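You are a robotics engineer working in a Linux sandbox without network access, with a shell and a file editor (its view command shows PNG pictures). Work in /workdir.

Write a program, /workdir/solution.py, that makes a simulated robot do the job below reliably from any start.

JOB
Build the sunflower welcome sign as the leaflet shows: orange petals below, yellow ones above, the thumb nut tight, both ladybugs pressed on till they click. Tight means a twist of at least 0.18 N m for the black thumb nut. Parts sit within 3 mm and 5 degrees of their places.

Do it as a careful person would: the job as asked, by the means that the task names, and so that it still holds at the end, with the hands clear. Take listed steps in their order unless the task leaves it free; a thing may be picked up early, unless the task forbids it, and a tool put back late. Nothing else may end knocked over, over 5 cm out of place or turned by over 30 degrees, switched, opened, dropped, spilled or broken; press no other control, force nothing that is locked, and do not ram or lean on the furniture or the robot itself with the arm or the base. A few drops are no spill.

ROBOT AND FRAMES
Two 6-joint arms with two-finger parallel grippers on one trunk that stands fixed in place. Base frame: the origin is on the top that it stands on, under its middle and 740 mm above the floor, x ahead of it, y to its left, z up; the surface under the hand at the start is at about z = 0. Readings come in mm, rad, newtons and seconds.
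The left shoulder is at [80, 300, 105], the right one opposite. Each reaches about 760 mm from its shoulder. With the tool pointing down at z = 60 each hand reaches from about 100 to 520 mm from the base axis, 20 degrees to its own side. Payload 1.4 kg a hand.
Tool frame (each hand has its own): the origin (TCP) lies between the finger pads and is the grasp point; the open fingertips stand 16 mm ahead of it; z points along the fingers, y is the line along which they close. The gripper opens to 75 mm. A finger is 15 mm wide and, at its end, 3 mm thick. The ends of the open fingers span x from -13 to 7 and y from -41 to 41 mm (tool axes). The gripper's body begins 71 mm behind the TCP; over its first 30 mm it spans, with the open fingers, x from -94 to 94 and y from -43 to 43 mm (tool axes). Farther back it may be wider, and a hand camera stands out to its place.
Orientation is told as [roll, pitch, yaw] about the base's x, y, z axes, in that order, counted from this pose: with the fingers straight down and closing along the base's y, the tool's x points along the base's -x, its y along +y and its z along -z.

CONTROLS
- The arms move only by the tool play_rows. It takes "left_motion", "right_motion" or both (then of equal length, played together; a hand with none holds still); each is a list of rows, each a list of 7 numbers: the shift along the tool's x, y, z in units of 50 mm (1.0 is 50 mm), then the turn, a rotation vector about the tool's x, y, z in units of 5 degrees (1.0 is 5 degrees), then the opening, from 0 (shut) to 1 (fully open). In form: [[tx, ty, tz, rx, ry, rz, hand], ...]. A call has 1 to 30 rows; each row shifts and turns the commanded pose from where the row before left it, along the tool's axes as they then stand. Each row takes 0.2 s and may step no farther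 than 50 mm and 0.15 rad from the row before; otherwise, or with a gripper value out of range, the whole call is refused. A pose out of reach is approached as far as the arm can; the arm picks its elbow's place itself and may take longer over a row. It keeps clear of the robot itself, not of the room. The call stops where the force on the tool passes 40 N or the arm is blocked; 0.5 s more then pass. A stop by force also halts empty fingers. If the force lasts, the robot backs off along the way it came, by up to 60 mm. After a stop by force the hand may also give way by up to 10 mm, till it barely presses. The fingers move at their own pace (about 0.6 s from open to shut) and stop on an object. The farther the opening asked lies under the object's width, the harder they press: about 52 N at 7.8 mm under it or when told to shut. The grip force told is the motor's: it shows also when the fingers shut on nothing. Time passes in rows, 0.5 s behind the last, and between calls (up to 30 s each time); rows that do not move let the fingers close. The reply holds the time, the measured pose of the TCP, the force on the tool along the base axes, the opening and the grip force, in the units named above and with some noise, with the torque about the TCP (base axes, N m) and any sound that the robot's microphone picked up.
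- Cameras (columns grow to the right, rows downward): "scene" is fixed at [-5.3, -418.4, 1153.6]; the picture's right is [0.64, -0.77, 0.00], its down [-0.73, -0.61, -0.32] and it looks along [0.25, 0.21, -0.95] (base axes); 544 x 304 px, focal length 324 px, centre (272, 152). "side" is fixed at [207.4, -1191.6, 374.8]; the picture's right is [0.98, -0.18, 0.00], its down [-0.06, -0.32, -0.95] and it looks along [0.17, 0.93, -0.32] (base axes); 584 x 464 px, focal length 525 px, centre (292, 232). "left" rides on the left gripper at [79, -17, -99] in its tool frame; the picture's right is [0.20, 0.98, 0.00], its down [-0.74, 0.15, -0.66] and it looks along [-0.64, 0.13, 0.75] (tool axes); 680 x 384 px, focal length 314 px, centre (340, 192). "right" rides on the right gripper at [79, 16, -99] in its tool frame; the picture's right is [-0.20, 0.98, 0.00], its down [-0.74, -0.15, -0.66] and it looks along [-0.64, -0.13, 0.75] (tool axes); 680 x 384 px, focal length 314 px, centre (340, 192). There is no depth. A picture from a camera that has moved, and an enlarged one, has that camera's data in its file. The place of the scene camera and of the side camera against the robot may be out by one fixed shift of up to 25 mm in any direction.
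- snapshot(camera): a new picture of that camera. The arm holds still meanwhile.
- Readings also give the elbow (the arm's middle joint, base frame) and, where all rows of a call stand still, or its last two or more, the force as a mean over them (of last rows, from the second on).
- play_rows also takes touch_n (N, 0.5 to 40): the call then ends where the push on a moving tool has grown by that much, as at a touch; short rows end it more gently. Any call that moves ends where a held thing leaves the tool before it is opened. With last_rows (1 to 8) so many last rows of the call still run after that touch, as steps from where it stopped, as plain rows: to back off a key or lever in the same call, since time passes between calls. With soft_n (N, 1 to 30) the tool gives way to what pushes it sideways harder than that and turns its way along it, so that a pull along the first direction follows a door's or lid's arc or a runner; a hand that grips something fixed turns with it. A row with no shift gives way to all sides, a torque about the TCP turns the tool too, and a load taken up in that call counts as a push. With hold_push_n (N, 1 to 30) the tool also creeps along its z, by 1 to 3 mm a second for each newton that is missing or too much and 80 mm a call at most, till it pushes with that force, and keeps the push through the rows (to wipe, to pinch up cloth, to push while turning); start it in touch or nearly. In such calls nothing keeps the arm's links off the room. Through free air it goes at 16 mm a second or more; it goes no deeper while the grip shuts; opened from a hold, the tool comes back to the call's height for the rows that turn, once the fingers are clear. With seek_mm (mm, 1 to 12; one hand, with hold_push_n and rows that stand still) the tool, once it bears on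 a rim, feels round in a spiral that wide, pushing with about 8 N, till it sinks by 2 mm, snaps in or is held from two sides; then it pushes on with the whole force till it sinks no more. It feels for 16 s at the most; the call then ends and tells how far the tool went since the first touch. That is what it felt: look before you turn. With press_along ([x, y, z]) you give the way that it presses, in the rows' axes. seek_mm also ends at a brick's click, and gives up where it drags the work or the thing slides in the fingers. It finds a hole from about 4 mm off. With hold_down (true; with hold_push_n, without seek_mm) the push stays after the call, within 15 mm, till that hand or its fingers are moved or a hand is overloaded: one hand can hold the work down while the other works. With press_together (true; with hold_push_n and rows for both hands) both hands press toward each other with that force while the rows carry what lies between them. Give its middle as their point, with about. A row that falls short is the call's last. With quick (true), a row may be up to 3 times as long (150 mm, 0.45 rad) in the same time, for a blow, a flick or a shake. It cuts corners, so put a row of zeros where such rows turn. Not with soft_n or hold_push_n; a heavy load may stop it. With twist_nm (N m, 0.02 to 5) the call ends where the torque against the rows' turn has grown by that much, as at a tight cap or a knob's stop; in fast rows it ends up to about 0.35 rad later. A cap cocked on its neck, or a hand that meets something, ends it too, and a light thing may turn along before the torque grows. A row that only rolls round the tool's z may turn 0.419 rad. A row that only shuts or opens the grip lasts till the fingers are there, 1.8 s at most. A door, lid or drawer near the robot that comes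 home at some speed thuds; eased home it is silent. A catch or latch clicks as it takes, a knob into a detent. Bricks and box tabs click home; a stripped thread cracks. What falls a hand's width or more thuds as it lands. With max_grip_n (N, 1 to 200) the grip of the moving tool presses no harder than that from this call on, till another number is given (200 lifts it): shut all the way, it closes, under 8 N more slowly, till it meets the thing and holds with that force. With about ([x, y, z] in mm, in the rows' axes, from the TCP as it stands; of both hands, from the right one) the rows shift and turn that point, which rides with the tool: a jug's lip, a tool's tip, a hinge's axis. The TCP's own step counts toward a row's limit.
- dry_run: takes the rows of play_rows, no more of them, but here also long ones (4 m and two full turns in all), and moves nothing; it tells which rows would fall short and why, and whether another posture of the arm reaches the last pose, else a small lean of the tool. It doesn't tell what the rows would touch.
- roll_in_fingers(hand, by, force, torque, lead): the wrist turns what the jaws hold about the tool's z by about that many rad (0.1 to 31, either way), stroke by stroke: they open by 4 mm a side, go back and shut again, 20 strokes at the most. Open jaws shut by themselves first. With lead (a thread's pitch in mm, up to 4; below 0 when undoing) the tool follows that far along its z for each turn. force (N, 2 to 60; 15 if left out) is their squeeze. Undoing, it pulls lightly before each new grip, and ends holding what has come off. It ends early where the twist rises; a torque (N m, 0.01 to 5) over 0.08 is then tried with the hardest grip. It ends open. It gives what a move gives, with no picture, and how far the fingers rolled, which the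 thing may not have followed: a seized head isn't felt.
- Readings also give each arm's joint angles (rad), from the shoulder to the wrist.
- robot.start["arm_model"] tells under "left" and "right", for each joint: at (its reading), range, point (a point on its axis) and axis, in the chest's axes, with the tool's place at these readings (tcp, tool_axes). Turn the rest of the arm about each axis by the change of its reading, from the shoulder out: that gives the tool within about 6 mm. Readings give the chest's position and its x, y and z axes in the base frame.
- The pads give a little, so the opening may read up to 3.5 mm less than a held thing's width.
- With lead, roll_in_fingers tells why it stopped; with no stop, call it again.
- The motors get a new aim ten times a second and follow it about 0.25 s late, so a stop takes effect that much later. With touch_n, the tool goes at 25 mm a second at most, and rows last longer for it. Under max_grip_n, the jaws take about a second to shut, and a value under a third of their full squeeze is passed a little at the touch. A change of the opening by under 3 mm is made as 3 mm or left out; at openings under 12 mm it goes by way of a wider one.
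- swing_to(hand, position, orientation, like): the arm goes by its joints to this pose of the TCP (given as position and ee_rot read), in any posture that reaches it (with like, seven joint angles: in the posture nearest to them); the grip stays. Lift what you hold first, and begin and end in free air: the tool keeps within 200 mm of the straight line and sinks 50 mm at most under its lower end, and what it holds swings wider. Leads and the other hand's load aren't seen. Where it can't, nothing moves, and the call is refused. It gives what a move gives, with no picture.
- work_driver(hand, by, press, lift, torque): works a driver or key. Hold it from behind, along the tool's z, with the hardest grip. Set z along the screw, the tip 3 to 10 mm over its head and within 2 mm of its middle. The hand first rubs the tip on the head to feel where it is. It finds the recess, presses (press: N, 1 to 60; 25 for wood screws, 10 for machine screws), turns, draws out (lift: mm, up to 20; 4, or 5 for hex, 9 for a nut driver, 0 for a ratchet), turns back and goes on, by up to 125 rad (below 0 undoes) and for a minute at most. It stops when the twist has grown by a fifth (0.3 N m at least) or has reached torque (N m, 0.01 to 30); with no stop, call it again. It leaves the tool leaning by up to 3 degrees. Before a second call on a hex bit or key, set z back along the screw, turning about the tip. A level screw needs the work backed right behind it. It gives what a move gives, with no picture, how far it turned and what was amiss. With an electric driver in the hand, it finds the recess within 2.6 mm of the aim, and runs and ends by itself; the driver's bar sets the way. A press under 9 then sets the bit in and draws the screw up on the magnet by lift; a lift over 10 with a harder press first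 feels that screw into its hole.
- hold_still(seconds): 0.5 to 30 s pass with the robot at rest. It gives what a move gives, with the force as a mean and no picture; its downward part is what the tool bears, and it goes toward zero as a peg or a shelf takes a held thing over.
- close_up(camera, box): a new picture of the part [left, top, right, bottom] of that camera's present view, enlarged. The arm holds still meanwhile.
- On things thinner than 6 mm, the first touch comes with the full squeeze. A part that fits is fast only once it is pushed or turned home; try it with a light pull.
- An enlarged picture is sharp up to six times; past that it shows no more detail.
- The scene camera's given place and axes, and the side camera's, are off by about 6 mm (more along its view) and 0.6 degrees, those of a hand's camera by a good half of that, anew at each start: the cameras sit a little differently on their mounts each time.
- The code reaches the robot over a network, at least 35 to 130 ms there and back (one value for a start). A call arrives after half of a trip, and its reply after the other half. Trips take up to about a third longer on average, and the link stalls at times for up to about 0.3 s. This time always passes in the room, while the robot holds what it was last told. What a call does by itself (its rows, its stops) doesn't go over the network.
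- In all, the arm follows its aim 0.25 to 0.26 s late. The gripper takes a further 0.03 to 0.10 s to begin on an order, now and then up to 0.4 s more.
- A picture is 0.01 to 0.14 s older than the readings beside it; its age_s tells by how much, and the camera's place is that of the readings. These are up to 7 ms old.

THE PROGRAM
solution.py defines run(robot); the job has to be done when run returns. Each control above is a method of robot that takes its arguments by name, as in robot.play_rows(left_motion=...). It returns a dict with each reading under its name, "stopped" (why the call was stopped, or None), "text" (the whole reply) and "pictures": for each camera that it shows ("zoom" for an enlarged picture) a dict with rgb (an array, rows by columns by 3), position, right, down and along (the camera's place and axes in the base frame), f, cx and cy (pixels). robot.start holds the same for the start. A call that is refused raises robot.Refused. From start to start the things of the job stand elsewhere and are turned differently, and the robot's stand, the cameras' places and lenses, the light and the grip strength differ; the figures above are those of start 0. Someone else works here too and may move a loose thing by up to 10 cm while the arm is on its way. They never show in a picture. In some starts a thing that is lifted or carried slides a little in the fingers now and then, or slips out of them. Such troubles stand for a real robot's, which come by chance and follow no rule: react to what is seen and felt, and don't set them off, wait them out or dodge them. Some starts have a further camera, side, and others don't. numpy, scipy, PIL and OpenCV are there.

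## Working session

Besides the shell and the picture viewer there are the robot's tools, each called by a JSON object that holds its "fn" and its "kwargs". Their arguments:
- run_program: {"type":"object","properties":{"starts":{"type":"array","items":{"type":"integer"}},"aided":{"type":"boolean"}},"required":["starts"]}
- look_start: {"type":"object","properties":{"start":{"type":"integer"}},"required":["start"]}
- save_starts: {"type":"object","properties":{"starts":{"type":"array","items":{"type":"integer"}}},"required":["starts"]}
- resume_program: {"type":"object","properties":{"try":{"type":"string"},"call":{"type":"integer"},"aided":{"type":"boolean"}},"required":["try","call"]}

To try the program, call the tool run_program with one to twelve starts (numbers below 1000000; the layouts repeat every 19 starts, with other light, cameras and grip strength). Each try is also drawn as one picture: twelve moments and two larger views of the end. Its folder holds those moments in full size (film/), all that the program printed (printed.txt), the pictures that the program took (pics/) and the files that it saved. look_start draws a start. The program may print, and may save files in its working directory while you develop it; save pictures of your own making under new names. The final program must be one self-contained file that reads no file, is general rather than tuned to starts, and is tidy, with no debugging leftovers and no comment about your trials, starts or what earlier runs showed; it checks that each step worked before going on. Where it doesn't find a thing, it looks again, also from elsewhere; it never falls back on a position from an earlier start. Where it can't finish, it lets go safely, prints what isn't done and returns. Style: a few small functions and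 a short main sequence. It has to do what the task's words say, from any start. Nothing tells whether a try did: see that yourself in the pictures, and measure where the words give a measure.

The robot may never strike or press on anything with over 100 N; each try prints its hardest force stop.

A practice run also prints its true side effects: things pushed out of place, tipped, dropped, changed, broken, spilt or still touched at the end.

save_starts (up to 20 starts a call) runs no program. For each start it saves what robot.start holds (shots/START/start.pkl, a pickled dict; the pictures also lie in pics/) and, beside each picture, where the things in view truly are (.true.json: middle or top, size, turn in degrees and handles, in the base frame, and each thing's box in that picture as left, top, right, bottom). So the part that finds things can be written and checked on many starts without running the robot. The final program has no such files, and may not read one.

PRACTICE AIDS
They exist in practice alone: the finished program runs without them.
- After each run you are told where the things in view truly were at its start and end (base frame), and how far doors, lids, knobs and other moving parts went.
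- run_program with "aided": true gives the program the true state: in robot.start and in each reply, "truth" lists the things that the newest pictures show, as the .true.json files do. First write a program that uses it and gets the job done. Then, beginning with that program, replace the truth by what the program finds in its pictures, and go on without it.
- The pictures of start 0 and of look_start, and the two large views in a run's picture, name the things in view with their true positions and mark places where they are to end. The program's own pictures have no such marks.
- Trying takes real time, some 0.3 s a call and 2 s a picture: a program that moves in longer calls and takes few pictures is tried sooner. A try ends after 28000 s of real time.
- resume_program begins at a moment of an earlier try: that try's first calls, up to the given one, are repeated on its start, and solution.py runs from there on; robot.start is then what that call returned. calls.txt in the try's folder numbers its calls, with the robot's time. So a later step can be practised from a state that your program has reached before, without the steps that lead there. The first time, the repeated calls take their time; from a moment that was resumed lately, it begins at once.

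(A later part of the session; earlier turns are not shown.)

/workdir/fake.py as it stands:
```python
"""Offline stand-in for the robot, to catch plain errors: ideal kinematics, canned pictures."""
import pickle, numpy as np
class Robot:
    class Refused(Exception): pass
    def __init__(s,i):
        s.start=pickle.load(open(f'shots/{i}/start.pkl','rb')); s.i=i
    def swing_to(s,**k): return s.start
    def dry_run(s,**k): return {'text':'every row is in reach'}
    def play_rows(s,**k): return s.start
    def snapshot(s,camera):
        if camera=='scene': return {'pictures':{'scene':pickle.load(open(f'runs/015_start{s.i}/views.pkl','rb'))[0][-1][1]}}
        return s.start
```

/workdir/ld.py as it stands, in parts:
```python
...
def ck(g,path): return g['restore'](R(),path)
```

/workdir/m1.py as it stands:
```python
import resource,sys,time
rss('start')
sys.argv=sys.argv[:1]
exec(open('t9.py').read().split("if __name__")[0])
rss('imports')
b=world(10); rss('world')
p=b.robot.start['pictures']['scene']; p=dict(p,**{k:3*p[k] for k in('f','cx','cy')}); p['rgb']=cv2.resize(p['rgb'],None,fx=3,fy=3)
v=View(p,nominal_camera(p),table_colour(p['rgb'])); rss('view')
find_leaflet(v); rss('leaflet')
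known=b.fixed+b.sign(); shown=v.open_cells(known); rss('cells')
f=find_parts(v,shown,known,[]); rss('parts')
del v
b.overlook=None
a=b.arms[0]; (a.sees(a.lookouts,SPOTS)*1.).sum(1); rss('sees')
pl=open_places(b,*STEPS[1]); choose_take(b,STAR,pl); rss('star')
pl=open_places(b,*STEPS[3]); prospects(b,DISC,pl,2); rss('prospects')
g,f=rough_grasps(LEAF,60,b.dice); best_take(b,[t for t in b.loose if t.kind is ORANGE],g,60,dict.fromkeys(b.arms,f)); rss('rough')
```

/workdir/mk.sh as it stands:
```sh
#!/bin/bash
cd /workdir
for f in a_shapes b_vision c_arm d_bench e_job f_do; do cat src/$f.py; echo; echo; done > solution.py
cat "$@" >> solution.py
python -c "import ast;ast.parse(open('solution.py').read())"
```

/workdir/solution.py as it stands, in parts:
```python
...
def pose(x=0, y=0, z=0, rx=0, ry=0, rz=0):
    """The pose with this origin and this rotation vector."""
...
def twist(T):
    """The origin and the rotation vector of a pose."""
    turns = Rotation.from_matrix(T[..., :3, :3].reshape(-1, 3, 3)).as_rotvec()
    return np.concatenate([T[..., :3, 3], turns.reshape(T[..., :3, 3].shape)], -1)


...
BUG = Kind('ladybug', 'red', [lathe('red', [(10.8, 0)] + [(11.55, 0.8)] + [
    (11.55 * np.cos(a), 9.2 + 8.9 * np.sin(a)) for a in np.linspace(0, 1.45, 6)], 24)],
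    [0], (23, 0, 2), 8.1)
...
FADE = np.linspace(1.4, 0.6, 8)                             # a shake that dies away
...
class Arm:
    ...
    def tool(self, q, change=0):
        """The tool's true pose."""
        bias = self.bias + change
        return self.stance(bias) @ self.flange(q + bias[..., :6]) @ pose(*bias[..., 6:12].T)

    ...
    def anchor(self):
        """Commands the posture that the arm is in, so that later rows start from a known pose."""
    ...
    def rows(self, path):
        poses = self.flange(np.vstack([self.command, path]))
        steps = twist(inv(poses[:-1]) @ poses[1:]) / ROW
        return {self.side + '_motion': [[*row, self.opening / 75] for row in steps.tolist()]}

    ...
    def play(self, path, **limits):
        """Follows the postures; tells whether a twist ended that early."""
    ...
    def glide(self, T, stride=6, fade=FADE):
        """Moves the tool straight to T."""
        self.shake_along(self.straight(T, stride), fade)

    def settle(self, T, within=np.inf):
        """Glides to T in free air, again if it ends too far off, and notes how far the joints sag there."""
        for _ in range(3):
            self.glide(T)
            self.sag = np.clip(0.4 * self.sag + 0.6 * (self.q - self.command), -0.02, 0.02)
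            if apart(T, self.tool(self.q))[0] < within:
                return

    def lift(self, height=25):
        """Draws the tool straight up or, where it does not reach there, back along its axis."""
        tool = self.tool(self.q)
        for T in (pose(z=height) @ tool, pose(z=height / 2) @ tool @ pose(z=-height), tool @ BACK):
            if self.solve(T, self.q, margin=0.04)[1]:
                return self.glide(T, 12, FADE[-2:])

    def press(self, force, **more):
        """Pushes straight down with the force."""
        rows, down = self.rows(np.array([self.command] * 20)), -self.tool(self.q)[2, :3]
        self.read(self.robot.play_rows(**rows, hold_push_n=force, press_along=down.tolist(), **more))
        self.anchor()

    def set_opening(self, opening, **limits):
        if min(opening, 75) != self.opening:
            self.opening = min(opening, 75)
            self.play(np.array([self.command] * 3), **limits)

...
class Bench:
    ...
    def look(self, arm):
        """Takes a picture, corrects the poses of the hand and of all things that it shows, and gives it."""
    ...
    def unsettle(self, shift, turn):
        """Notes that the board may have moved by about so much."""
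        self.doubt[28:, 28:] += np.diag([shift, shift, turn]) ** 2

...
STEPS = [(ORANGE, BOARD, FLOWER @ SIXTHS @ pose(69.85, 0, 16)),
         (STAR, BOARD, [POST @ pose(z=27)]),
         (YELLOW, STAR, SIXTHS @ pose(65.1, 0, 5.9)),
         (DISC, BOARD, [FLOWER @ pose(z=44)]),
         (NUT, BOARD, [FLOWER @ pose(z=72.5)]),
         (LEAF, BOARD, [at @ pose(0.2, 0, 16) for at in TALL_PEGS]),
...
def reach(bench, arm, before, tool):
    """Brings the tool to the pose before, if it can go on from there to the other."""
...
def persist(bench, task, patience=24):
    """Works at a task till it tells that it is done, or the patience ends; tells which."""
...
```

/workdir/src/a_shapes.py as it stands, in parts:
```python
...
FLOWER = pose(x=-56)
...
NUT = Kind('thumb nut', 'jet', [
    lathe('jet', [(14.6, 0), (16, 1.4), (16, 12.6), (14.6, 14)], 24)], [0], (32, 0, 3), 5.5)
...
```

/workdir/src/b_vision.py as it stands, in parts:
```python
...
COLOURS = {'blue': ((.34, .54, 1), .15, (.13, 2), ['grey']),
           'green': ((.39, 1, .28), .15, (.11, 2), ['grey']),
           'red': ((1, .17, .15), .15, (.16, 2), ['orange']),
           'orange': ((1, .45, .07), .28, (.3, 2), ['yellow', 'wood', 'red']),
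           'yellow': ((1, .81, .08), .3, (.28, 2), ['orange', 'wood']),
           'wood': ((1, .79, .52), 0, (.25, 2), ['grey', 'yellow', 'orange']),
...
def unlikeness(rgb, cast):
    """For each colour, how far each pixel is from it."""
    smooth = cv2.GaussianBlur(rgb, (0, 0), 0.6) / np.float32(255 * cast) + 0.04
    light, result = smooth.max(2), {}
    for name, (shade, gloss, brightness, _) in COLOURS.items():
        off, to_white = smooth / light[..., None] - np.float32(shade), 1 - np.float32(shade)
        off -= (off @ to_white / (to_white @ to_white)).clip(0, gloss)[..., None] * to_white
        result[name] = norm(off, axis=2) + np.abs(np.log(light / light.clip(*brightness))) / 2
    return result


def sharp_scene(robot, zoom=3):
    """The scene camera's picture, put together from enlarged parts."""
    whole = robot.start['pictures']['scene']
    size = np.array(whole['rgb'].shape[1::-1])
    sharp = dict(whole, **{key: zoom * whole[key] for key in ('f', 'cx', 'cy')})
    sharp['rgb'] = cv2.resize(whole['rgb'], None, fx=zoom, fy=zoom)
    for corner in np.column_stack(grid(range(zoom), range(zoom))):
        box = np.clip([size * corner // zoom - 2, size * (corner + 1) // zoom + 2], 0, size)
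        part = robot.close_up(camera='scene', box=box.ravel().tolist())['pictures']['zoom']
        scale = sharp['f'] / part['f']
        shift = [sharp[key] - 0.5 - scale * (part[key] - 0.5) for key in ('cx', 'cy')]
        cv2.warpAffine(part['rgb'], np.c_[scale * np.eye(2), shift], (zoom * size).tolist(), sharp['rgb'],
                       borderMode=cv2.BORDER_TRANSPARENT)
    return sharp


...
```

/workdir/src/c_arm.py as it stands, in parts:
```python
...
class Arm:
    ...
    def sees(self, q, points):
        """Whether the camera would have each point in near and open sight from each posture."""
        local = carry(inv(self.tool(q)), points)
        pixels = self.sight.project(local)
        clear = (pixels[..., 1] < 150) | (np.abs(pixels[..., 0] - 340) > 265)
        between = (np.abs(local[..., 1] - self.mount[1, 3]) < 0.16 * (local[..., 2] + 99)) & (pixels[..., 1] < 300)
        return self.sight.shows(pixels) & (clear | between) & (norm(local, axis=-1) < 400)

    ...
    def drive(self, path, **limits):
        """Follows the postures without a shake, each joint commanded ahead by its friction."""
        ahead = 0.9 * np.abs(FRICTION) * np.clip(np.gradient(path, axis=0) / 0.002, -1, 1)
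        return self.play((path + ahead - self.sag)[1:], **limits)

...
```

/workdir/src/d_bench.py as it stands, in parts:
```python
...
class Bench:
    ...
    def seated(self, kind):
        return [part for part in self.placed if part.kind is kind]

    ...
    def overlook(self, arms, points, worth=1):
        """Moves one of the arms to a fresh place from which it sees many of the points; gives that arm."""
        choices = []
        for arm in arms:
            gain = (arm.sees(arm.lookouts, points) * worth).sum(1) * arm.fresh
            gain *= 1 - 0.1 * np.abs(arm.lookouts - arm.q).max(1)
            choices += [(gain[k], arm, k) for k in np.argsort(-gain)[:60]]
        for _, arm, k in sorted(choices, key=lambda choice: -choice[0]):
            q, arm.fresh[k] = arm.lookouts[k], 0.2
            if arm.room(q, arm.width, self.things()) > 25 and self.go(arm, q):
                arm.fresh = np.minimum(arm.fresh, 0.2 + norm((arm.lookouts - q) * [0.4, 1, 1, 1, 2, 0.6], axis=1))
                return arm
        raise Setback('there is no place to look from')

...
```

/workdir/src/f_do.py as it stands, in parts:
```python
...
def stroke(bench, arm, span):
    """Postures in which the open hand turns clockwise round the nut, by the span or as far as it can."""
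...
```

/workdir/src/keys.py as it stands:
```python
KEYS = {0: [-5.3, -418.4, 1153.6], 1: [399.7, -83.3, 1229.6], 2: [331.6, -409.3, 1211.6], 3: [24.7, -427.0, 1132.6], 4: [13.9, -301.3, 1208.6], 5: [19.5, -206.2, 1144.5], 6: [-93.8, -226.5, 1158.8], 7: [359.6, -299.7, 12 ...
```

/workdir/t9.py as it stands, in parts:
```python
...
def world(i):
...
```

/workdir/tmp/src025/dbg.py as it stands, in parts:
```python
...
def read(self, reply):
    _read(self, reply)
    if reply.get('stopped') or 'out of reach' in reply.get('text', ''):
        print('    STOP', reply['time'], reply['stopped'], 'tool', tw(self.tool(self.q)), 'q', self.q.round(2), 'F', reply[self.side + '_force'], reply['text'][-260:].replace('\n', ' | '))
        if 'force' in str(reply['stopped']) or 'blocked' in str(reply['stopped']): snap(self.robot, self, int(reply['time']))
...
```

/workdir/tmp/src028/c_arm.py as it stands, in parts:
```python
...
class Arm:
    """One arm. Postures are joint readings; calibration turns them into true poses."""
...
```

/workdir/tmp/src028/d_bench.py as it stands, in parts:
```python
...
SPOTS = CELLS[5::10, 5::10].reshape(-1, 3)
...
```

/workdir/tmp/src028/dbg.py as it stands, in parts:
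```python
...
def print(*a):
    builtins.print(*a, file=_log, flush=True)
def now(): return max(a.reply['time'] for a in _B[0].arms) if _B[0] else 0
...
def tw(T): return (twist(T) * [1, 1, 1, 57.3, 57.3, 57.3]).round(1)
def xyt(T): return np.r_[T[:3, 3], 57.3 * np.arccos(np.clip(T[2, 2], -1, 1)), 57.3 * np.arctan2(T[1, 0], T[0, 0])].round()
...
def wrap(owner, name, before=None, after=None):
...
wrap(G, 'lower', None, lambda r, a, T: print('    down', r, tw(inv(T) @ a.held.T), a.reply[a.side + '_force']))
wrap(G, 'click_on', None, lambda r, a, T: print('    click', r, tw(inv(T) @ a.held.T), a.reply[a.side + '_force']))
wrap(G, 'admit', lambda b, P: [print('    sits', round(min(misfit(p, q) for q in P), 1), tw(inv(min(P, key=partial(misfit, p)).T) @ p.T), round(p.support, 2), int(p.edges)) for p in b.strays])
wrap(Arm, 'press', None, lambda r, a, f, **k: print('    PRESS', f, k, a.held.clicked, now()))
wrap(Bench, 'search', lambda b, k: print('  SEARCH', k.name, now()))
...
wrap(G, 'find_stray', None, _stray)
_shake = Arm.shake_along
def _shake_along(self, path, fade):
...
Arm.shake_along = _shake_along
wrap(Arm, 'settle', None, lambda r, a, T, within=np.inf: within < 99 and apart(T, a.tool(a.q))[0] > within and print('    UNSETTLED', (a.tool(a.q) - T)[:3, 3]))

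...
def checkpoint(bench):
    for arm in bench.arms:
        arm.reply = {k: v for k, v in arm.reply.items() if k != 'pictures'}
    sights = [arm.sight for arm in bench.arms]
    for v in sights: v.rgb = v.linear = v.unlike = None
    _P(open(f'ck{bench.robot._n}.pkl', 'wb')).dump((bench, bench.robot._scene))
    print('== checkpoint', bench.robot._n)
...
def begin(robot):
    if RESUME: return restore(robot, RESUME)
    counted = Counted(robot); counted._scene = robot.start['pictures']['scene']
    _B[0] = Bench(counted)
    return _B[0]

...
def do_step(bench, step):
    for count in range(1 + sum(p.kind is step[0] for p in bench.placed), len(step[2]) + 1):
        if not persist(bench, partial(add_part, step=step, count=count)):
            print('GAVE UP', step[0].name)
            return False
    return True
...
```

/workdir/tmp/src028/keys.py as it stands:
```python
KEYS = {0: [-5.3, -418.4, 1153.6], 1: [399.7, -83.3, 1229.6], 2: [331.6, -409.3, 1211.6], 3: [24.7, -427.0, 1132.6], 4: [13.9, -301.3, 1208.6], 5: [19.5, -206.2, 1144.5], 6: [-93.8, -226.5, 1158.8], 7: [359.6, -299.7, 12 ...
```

```bash
cd /workdir; cat > ed.py <<'E'
def sub(f,a,b):
    s=open(f).read(); assert s.count(a)==1,(f,a,s.count(a)); open(f,'w').write(s.replace(a,b))
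def between(f,a,b,new):
    s=open(f).read(); i=s.index(a); j=s.index(b,i) if b else len(s); open(f,'w').write(s[:i]+new+s[j:])
A,B,C,D,E_,F=[f'src/{n}.py' for n in 'a_shapes b_vision c_arm d_bench e_job f_do'.split()]
E
python - <<'E'
from ed import *
between(B,"    smooth = cv2.GaussianBlur(rgb, (0, 0), 0.6)","def sharp_scene",'''    shares = cv2.GaussianBlur(rgb, (0, 0), 0.6) / np.float32(255 * cast) + 0.04
    light, result = shares.max(2), {}
    shares /= light[..., None]
    for name, (shade, gloss, brightness, _) in COLOURS.items():
        result[name], to_white = np.abs(np.log(light / light.clip(*brightness))) / 2, 1 - np.float32(shade)
        for row in range(0, len(rgb), 100):
            off = shares[row:row + 100] - np.float32(shade)
            off -= (off @ to_white / (to_white @ to_white)).clip(0, gloss)[..., None] * to_white
            result[name][row:row + 100] += norm(off, axis=2)
    return result


''')
sub(D,"""            gain = (arm.sees(arm.lookouts, points) * worth).sum(1) * arm.fresh
            gain *= 1 - 0.1 * np.abs(arm.lookouts - arm.q).max(1)
""","""            gain = np.concatenate([(arm.sees(q, points) * worth).sum(1) for q in np.array_split(arm.lookouts, 20)])
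            gain = gain * arm.fresh * (1 - 0.1 * np.abs(arm.lookouts - arm.q).max(1))
""")
G='src/dbg.py'
sub(G,"wrap(G, 'click_on', None, lambda r, a, T: print('    click', r, tw(inv(T) @ a.held.T), a.reply[a.side + '_force']))\n","wrap(G, 'sink', None, lambda r, a, T: print('      sink', tw(inv(T) @ a.held.T), a.reply[a.side + '_force'], now()))\nwrap(G, 'tug', lambda b, t: print(f'TUG {t.part.kind.name} {t.arm.side} cost {t.cost:.1f}', xyt(t.part.T), 't', now()))\nwrap(Arm, 'drive', None, lambda r, a, p, **k: print('    stroke', r, len(p), k, 'J6', p[0, 5].round(2), a.q[5].round(2), 'T', a.reply[a.side + '_ft_torque'], 'nut', tw(inv(_B[0].board.T @ FLOWER) @ _B[0].seated(NUT)[0].T)[:3], round(_B[0].seated(NUT)[0].support, 2), xyt(_B[0].board.T), now()))\n")
between(G,"_shake = Arm.shake_along","wrap(Arm, 'settle'","")
sub(G,"print('    PRESS', f, k, a.held.clicked, now())","print('    PRESS', f, a.held.clicked, now())")
sub('m1.py',"(a.sees(a.lookouts,SPOTS)*1.).sum(1)","[a.sees(q,SPOTS) for q in np.array_split(a.lookouts,20)]")
E
OMP_NUM_THREADS=1 python m1.py & OMP_NUM_THREADS=1 timeout 550 python t9.py 0 1 2 3 4 5 6 7 8 9 10 > tmp/t9a.txt 2>&1; wait; cat tmp/t9a.txt
```

```text
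start 10 10 0.0
imports 97 92 0.5
world 169 147 2.8
view 261 261 3.8
leaflet 265 265 5.1
cells 268 268 5.2
parts 272 272 7.3
sees 272 172 8.0
star 272 146 8.4
prospects 442 189 12.7
rough 442 209 35.7
0 66s orR1 orR1 orR1 >L5 orR2 >L7 orR3 >R11 orR5 stR2 yeR1 >L3 yeR1 >L4 yeR1 >L4 yeR1 >L8 yeR4 >L11 yeR5 seR2 thR1 leR3 ~R3[r662 tip687 t0.82 J[0.9 1.7]] >R6[r597 t0.79 o74] leR1 laR1 laR3
1 66s orR1 orR1 orR1 orR1 orL5 >R7 orR4 >R6[r657 t0.78 o46] stR1 yeR1 >L3 yeR1 >L4 yeR1 >R5 yeR1 >L7 yeR2 >R9 yeR4 seR1 leR1 leR5 laR1
2 48s orR1 orR1 orR1 orR1 orR2 >R8[r618 t0.79 o56] orR1 stR1 yeR1 yeR2 yeR2 >L4 yeR1 >L6 yeR1 >L2[r498 t0.11 o56] yeR1 seR1 thR1 leR1 >R5[r640 t0.80 o58] leR1 laR5
3 38s orL2 orL2 orR2 orL3 orL3 >L3[r556 t0.43 o56] orL1 stR2 yeR1 yeL2 yeL2 yeL2 >L4 yeR1 >L6 yeR2 seR2 thR4[r622 t0.80 o43] leR2
4 65s orR1 orR1 orR1 orR1 orR1 >L4 orR1 stR3 yeR1 yeR2 >L3 yeR1 >L4 yeR1 >L6 yeR1 >L6 yeR1 seR1 thR1 leR2 >R4[r594 t0.73 o58] leR1 laR1 laR3[r633 t0.78 o34]
5 41s orR1 orR1 orR3 orR4 >L4 orR1 >L4[r607 t0.68 o56] orR1 stR1 yeR2 yeR2 >L4 yeR1 >L4 yeR1 >L4 yeR1 >L7 yeR1 seR1 thR2 >R5[r608 t0.77 o58] leR1 >R8[r632 t0.78 o58] leR1 laR1 laR3
6 64s orR1 orR1 orR1 orR3 >L4 orR1 orR5 stR1 yeR1 yeL2 yeL3 >L3 yeR1 >L4 yeR1 >L7 yeR1 seR1 leR1 >R12 leR4 laR1 laR8
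7 24s orR1 orR2 orR2 orL2 orR3 orR4 stR1 yeR3 yeL3 >L4 yeR1 >L4 yeR1 yeL4 >L4[r645 t0.79 o56] yeR1 seR1 thR3 leR1 leR3
8 55s orR1 orR1 >L4 orR1 >L4 orR1 >L6 orR1 >R8 orR1 stR1 yeR1 yeR1 yeR2 yeR3 >L5 yeR1 ~L6[r715 tip735 t1.04 J[0.8 1.5]] >R8[r670 t0.80 o56] yeR1 seR1 thR2 >R5 leR1 ~R3[r646 tip673 t0.76 J[ 0.9 -1.6]] >R5[r579 t0.76 o74] leR1 laR1 laR9
9 31s orR1 orR1 orR2 orR3 >L4 orR1 >L5 orR1 stR1 yeR1 >L3 yeR1 >L3 yeR1 >L4 yeR1 >L5 yeR1 >L6 yeR1 seR1 thR1 leR1 leR2 laR1
```

```bash
cd /workdir; cat > src/e_x5.py <<'E'
_lower = lower
def lower(arm, goal):
    part = arm.held
    if part.kind is not BUG: return _lower(arm, goal)
    a = _B[0].dice.uniform(0, 2 * pi)
    def rep(tag): print('      ', tag, tw(inv(goal) @ part.T), arm.reply[arm.side + '_force'], part.clicked)
    for r in (2.6, 2, 1.4, 0.8, 0, -0.8):
        aim = goal @ pose(r * np.cos(a), r * np.sin(a))
        arm.settle(aim @ pose(z=11) @ inv(arm.grip))
        arm.glide(aim @ pose(z=3) @ inv(arm.grip), 2.5, FADE[-4:]); rep(f'light {r}')
        heights = (arm.tool(arm.q + 1e-4 * np.eye(7, 6, -1)) @ arm.grip)[:, 2, 3]
        bend = (heights[0] - heights[1:]) / 1e-4 / STIFFNESS; base = arm.command
        for f in (4, 8, 12, 17, 22):
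            arm.play(np.array([base + (f - 2) * bend] + [base + f * bend] * 3))
            if f in (8, 22) or part.clicked: rep(f'   f{f}')
            if part.clicked: break
        arm.play(np.array([base + f / 2 * bend, base]))
        if part.clicked:
            arm.glide(goal @ inv(arm.grip), 2.5, FADE[-4:]); rep('end')
            return True
    return False

def torque_test(bench, top):
    arm = bench.arms[0]
    path = stroke(bench, arm, 1.5)
    reach(bench, arm, pose(z=15) @ arm.tool(path[0]), arm.tool(path[0]))
    arm.settle(arm.tool(path[0])); arm.set_opening(0, max_grip_n=200)
    y0 = arm.tool(arm.q); out = []
    for q in path[1:]:
        arm.play(np.array([q] * 3) - arm.sag)
        t = abs(arm.reply['right_ft_torque'][2]); out.append((round(twist(inv(y0) @ arm.tool(arm.q))[5], 2), round(t, 2)))
        if t > top: break
    print('   torque test', [(float(a), float(b)) for a, b in out])
    arm.anchor(); arm.set_opening(58); arm.lift(15); b0 = bench.board.T
    bench.unsettle(3, 0.05); bench.look(arm); print('   board moved', tw(inv(b0) @ bench.board.T))

def nut(bench, top):
    do_step(bench, STEPS[4])
    print('down', persist(bench, partial(turn_nut, span=3.7, squeeze=15, torque=0.12)))
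    print('tight', persist(bench, partial(turn_nut, span=0.9, squeeze=200, torque=0.28)))
    try: torque_test(bench, top)
    except Setback as e: print('TORQUE TEST', e)

def run(robot):
    which = min(KEYS, key=lambda k: norm(np.array(robot.start['pictures']['scene']['position']) - KEYS[k]))
    bench = begin(robot); CAP[0] = 1000
    print('start', which)
    try:
        persist(bench, lambda b: True)
        if which in (1, 3, 12):
            for k in range(5): do_step(bench, STEPS[k])
        else:
            if which in (4, 2, 5, 13): nut(bench, 0.5 if which < 5 else 1.5)
            for k in (5, 6): do_step(bench, STEPS[k])
            if which not in (4, 2, 5, 13): nut(bench, 0.5)
    except TimeUp: print('TIME UP')
    checkpoint(bench)
    import resource
    print(time.process_time(), resource.getrusage(0).ru_maxrss // 1024)
E
./mk.sh src/dbg.py src/e_x5.py src/keys.py; cat > m4.py <<'E'
from ds import *
g=world('solution.py')
b=ck(g,'runs/028_start10/ck111.pkl')
for a in b.arms: a.neighbour=g['Thing'](g['PARKED_ARM'],g['pose'](a.base[0,3],-a.base[1,3]))
for span in (3.7,0.9):
  for a in b.arms:
    p=g['stroke'](b,a,span); print(a.side,len(p),p[[0,-1]] if len(p) else '')
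a=b.arms[0]; p=g['stroke'](b,a,3.7); a.command=p[0]
a.play=lambda path,**k: print(np.abs(np.array(a.rows(path)['right_motion'])).max(0), np.linalg.norm(np.array(a.rows(path)['right_motion'])[:,3:6],axis=1).max()*np.pi/36)
a.drive(p); a.grip=g['inv'](g['TIP']); a.q=p[0]; a.press(18)
E
OMP_NUM_THREADS=1 python m4.py
```

```text
right 31 [[ 0.31 -0.05  2.04  1.13  1.57 -1.74]
 [-0.03 -0.04  2.03  1.13  1.58  1.62]]
left 0 
right 31 [[ 0.21  0.14  1.85  1.13  1.57 -0.44]
 [ 0.08  0.14  1.84  1.14  1.58  0.33]]
left 0 
[0.11 0.13 0.03 0.17 0.05 1.6  0.  ] 0.1404545240511332
Traceback (most recent call last):
  File "/workdir/m4.py", line 10, in <module>
    a.drive(p); a.grip=g['inv'](g['TIP']); a.q=p[0]; a.press(18)
    ~~~~~~~^^^
  File "solution.py", line 1623, in g
    if after: after(r, *a, **k)
              ~~~~~^^^^^^^^^^^^
  File "solution.py", line 1635, in <lambda>
    wrap(Arm, 'drive', None, lambda r, a, p, **k: print('    stroke', r, len(p), k, 'J6', p[0, 5].round(2), a.q[5].round(2), 'T', a.reply[a.side + '_ft_torque'], 'nut', tw(inv(_B[0].board.T @ FLOWER) @ _B[0].seated(NUT)[0].T)[:3], round(_B[0].seated(NUT)[0].support, 2), xyt(_B[0].board.T), now()))
                                                                                                                                                                                                          ~~~~~~~~~~~~~~~~~^^^
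IndexError: list index out of range
```

```bash
cd /workdir; sed -i 's/a.drive(p); //; s/a.press(18)/a.held=b.board; a.press(18)/' m4.py; sed -i 's/span=3.7/span=3.6/' src/e_x5.py; ./mk.sh src/dbg.py src/e_x5.py src/keys.py; OMP_NUM_THREADS=1 python m4.py | tail -2; cp solution.py tmp/sol029.py
```

```text
[0.1  0.12 0.21 0.41 0.38 0.03 0.  ] 0.04876266567878237
    PRESS 18 False 253.2
```

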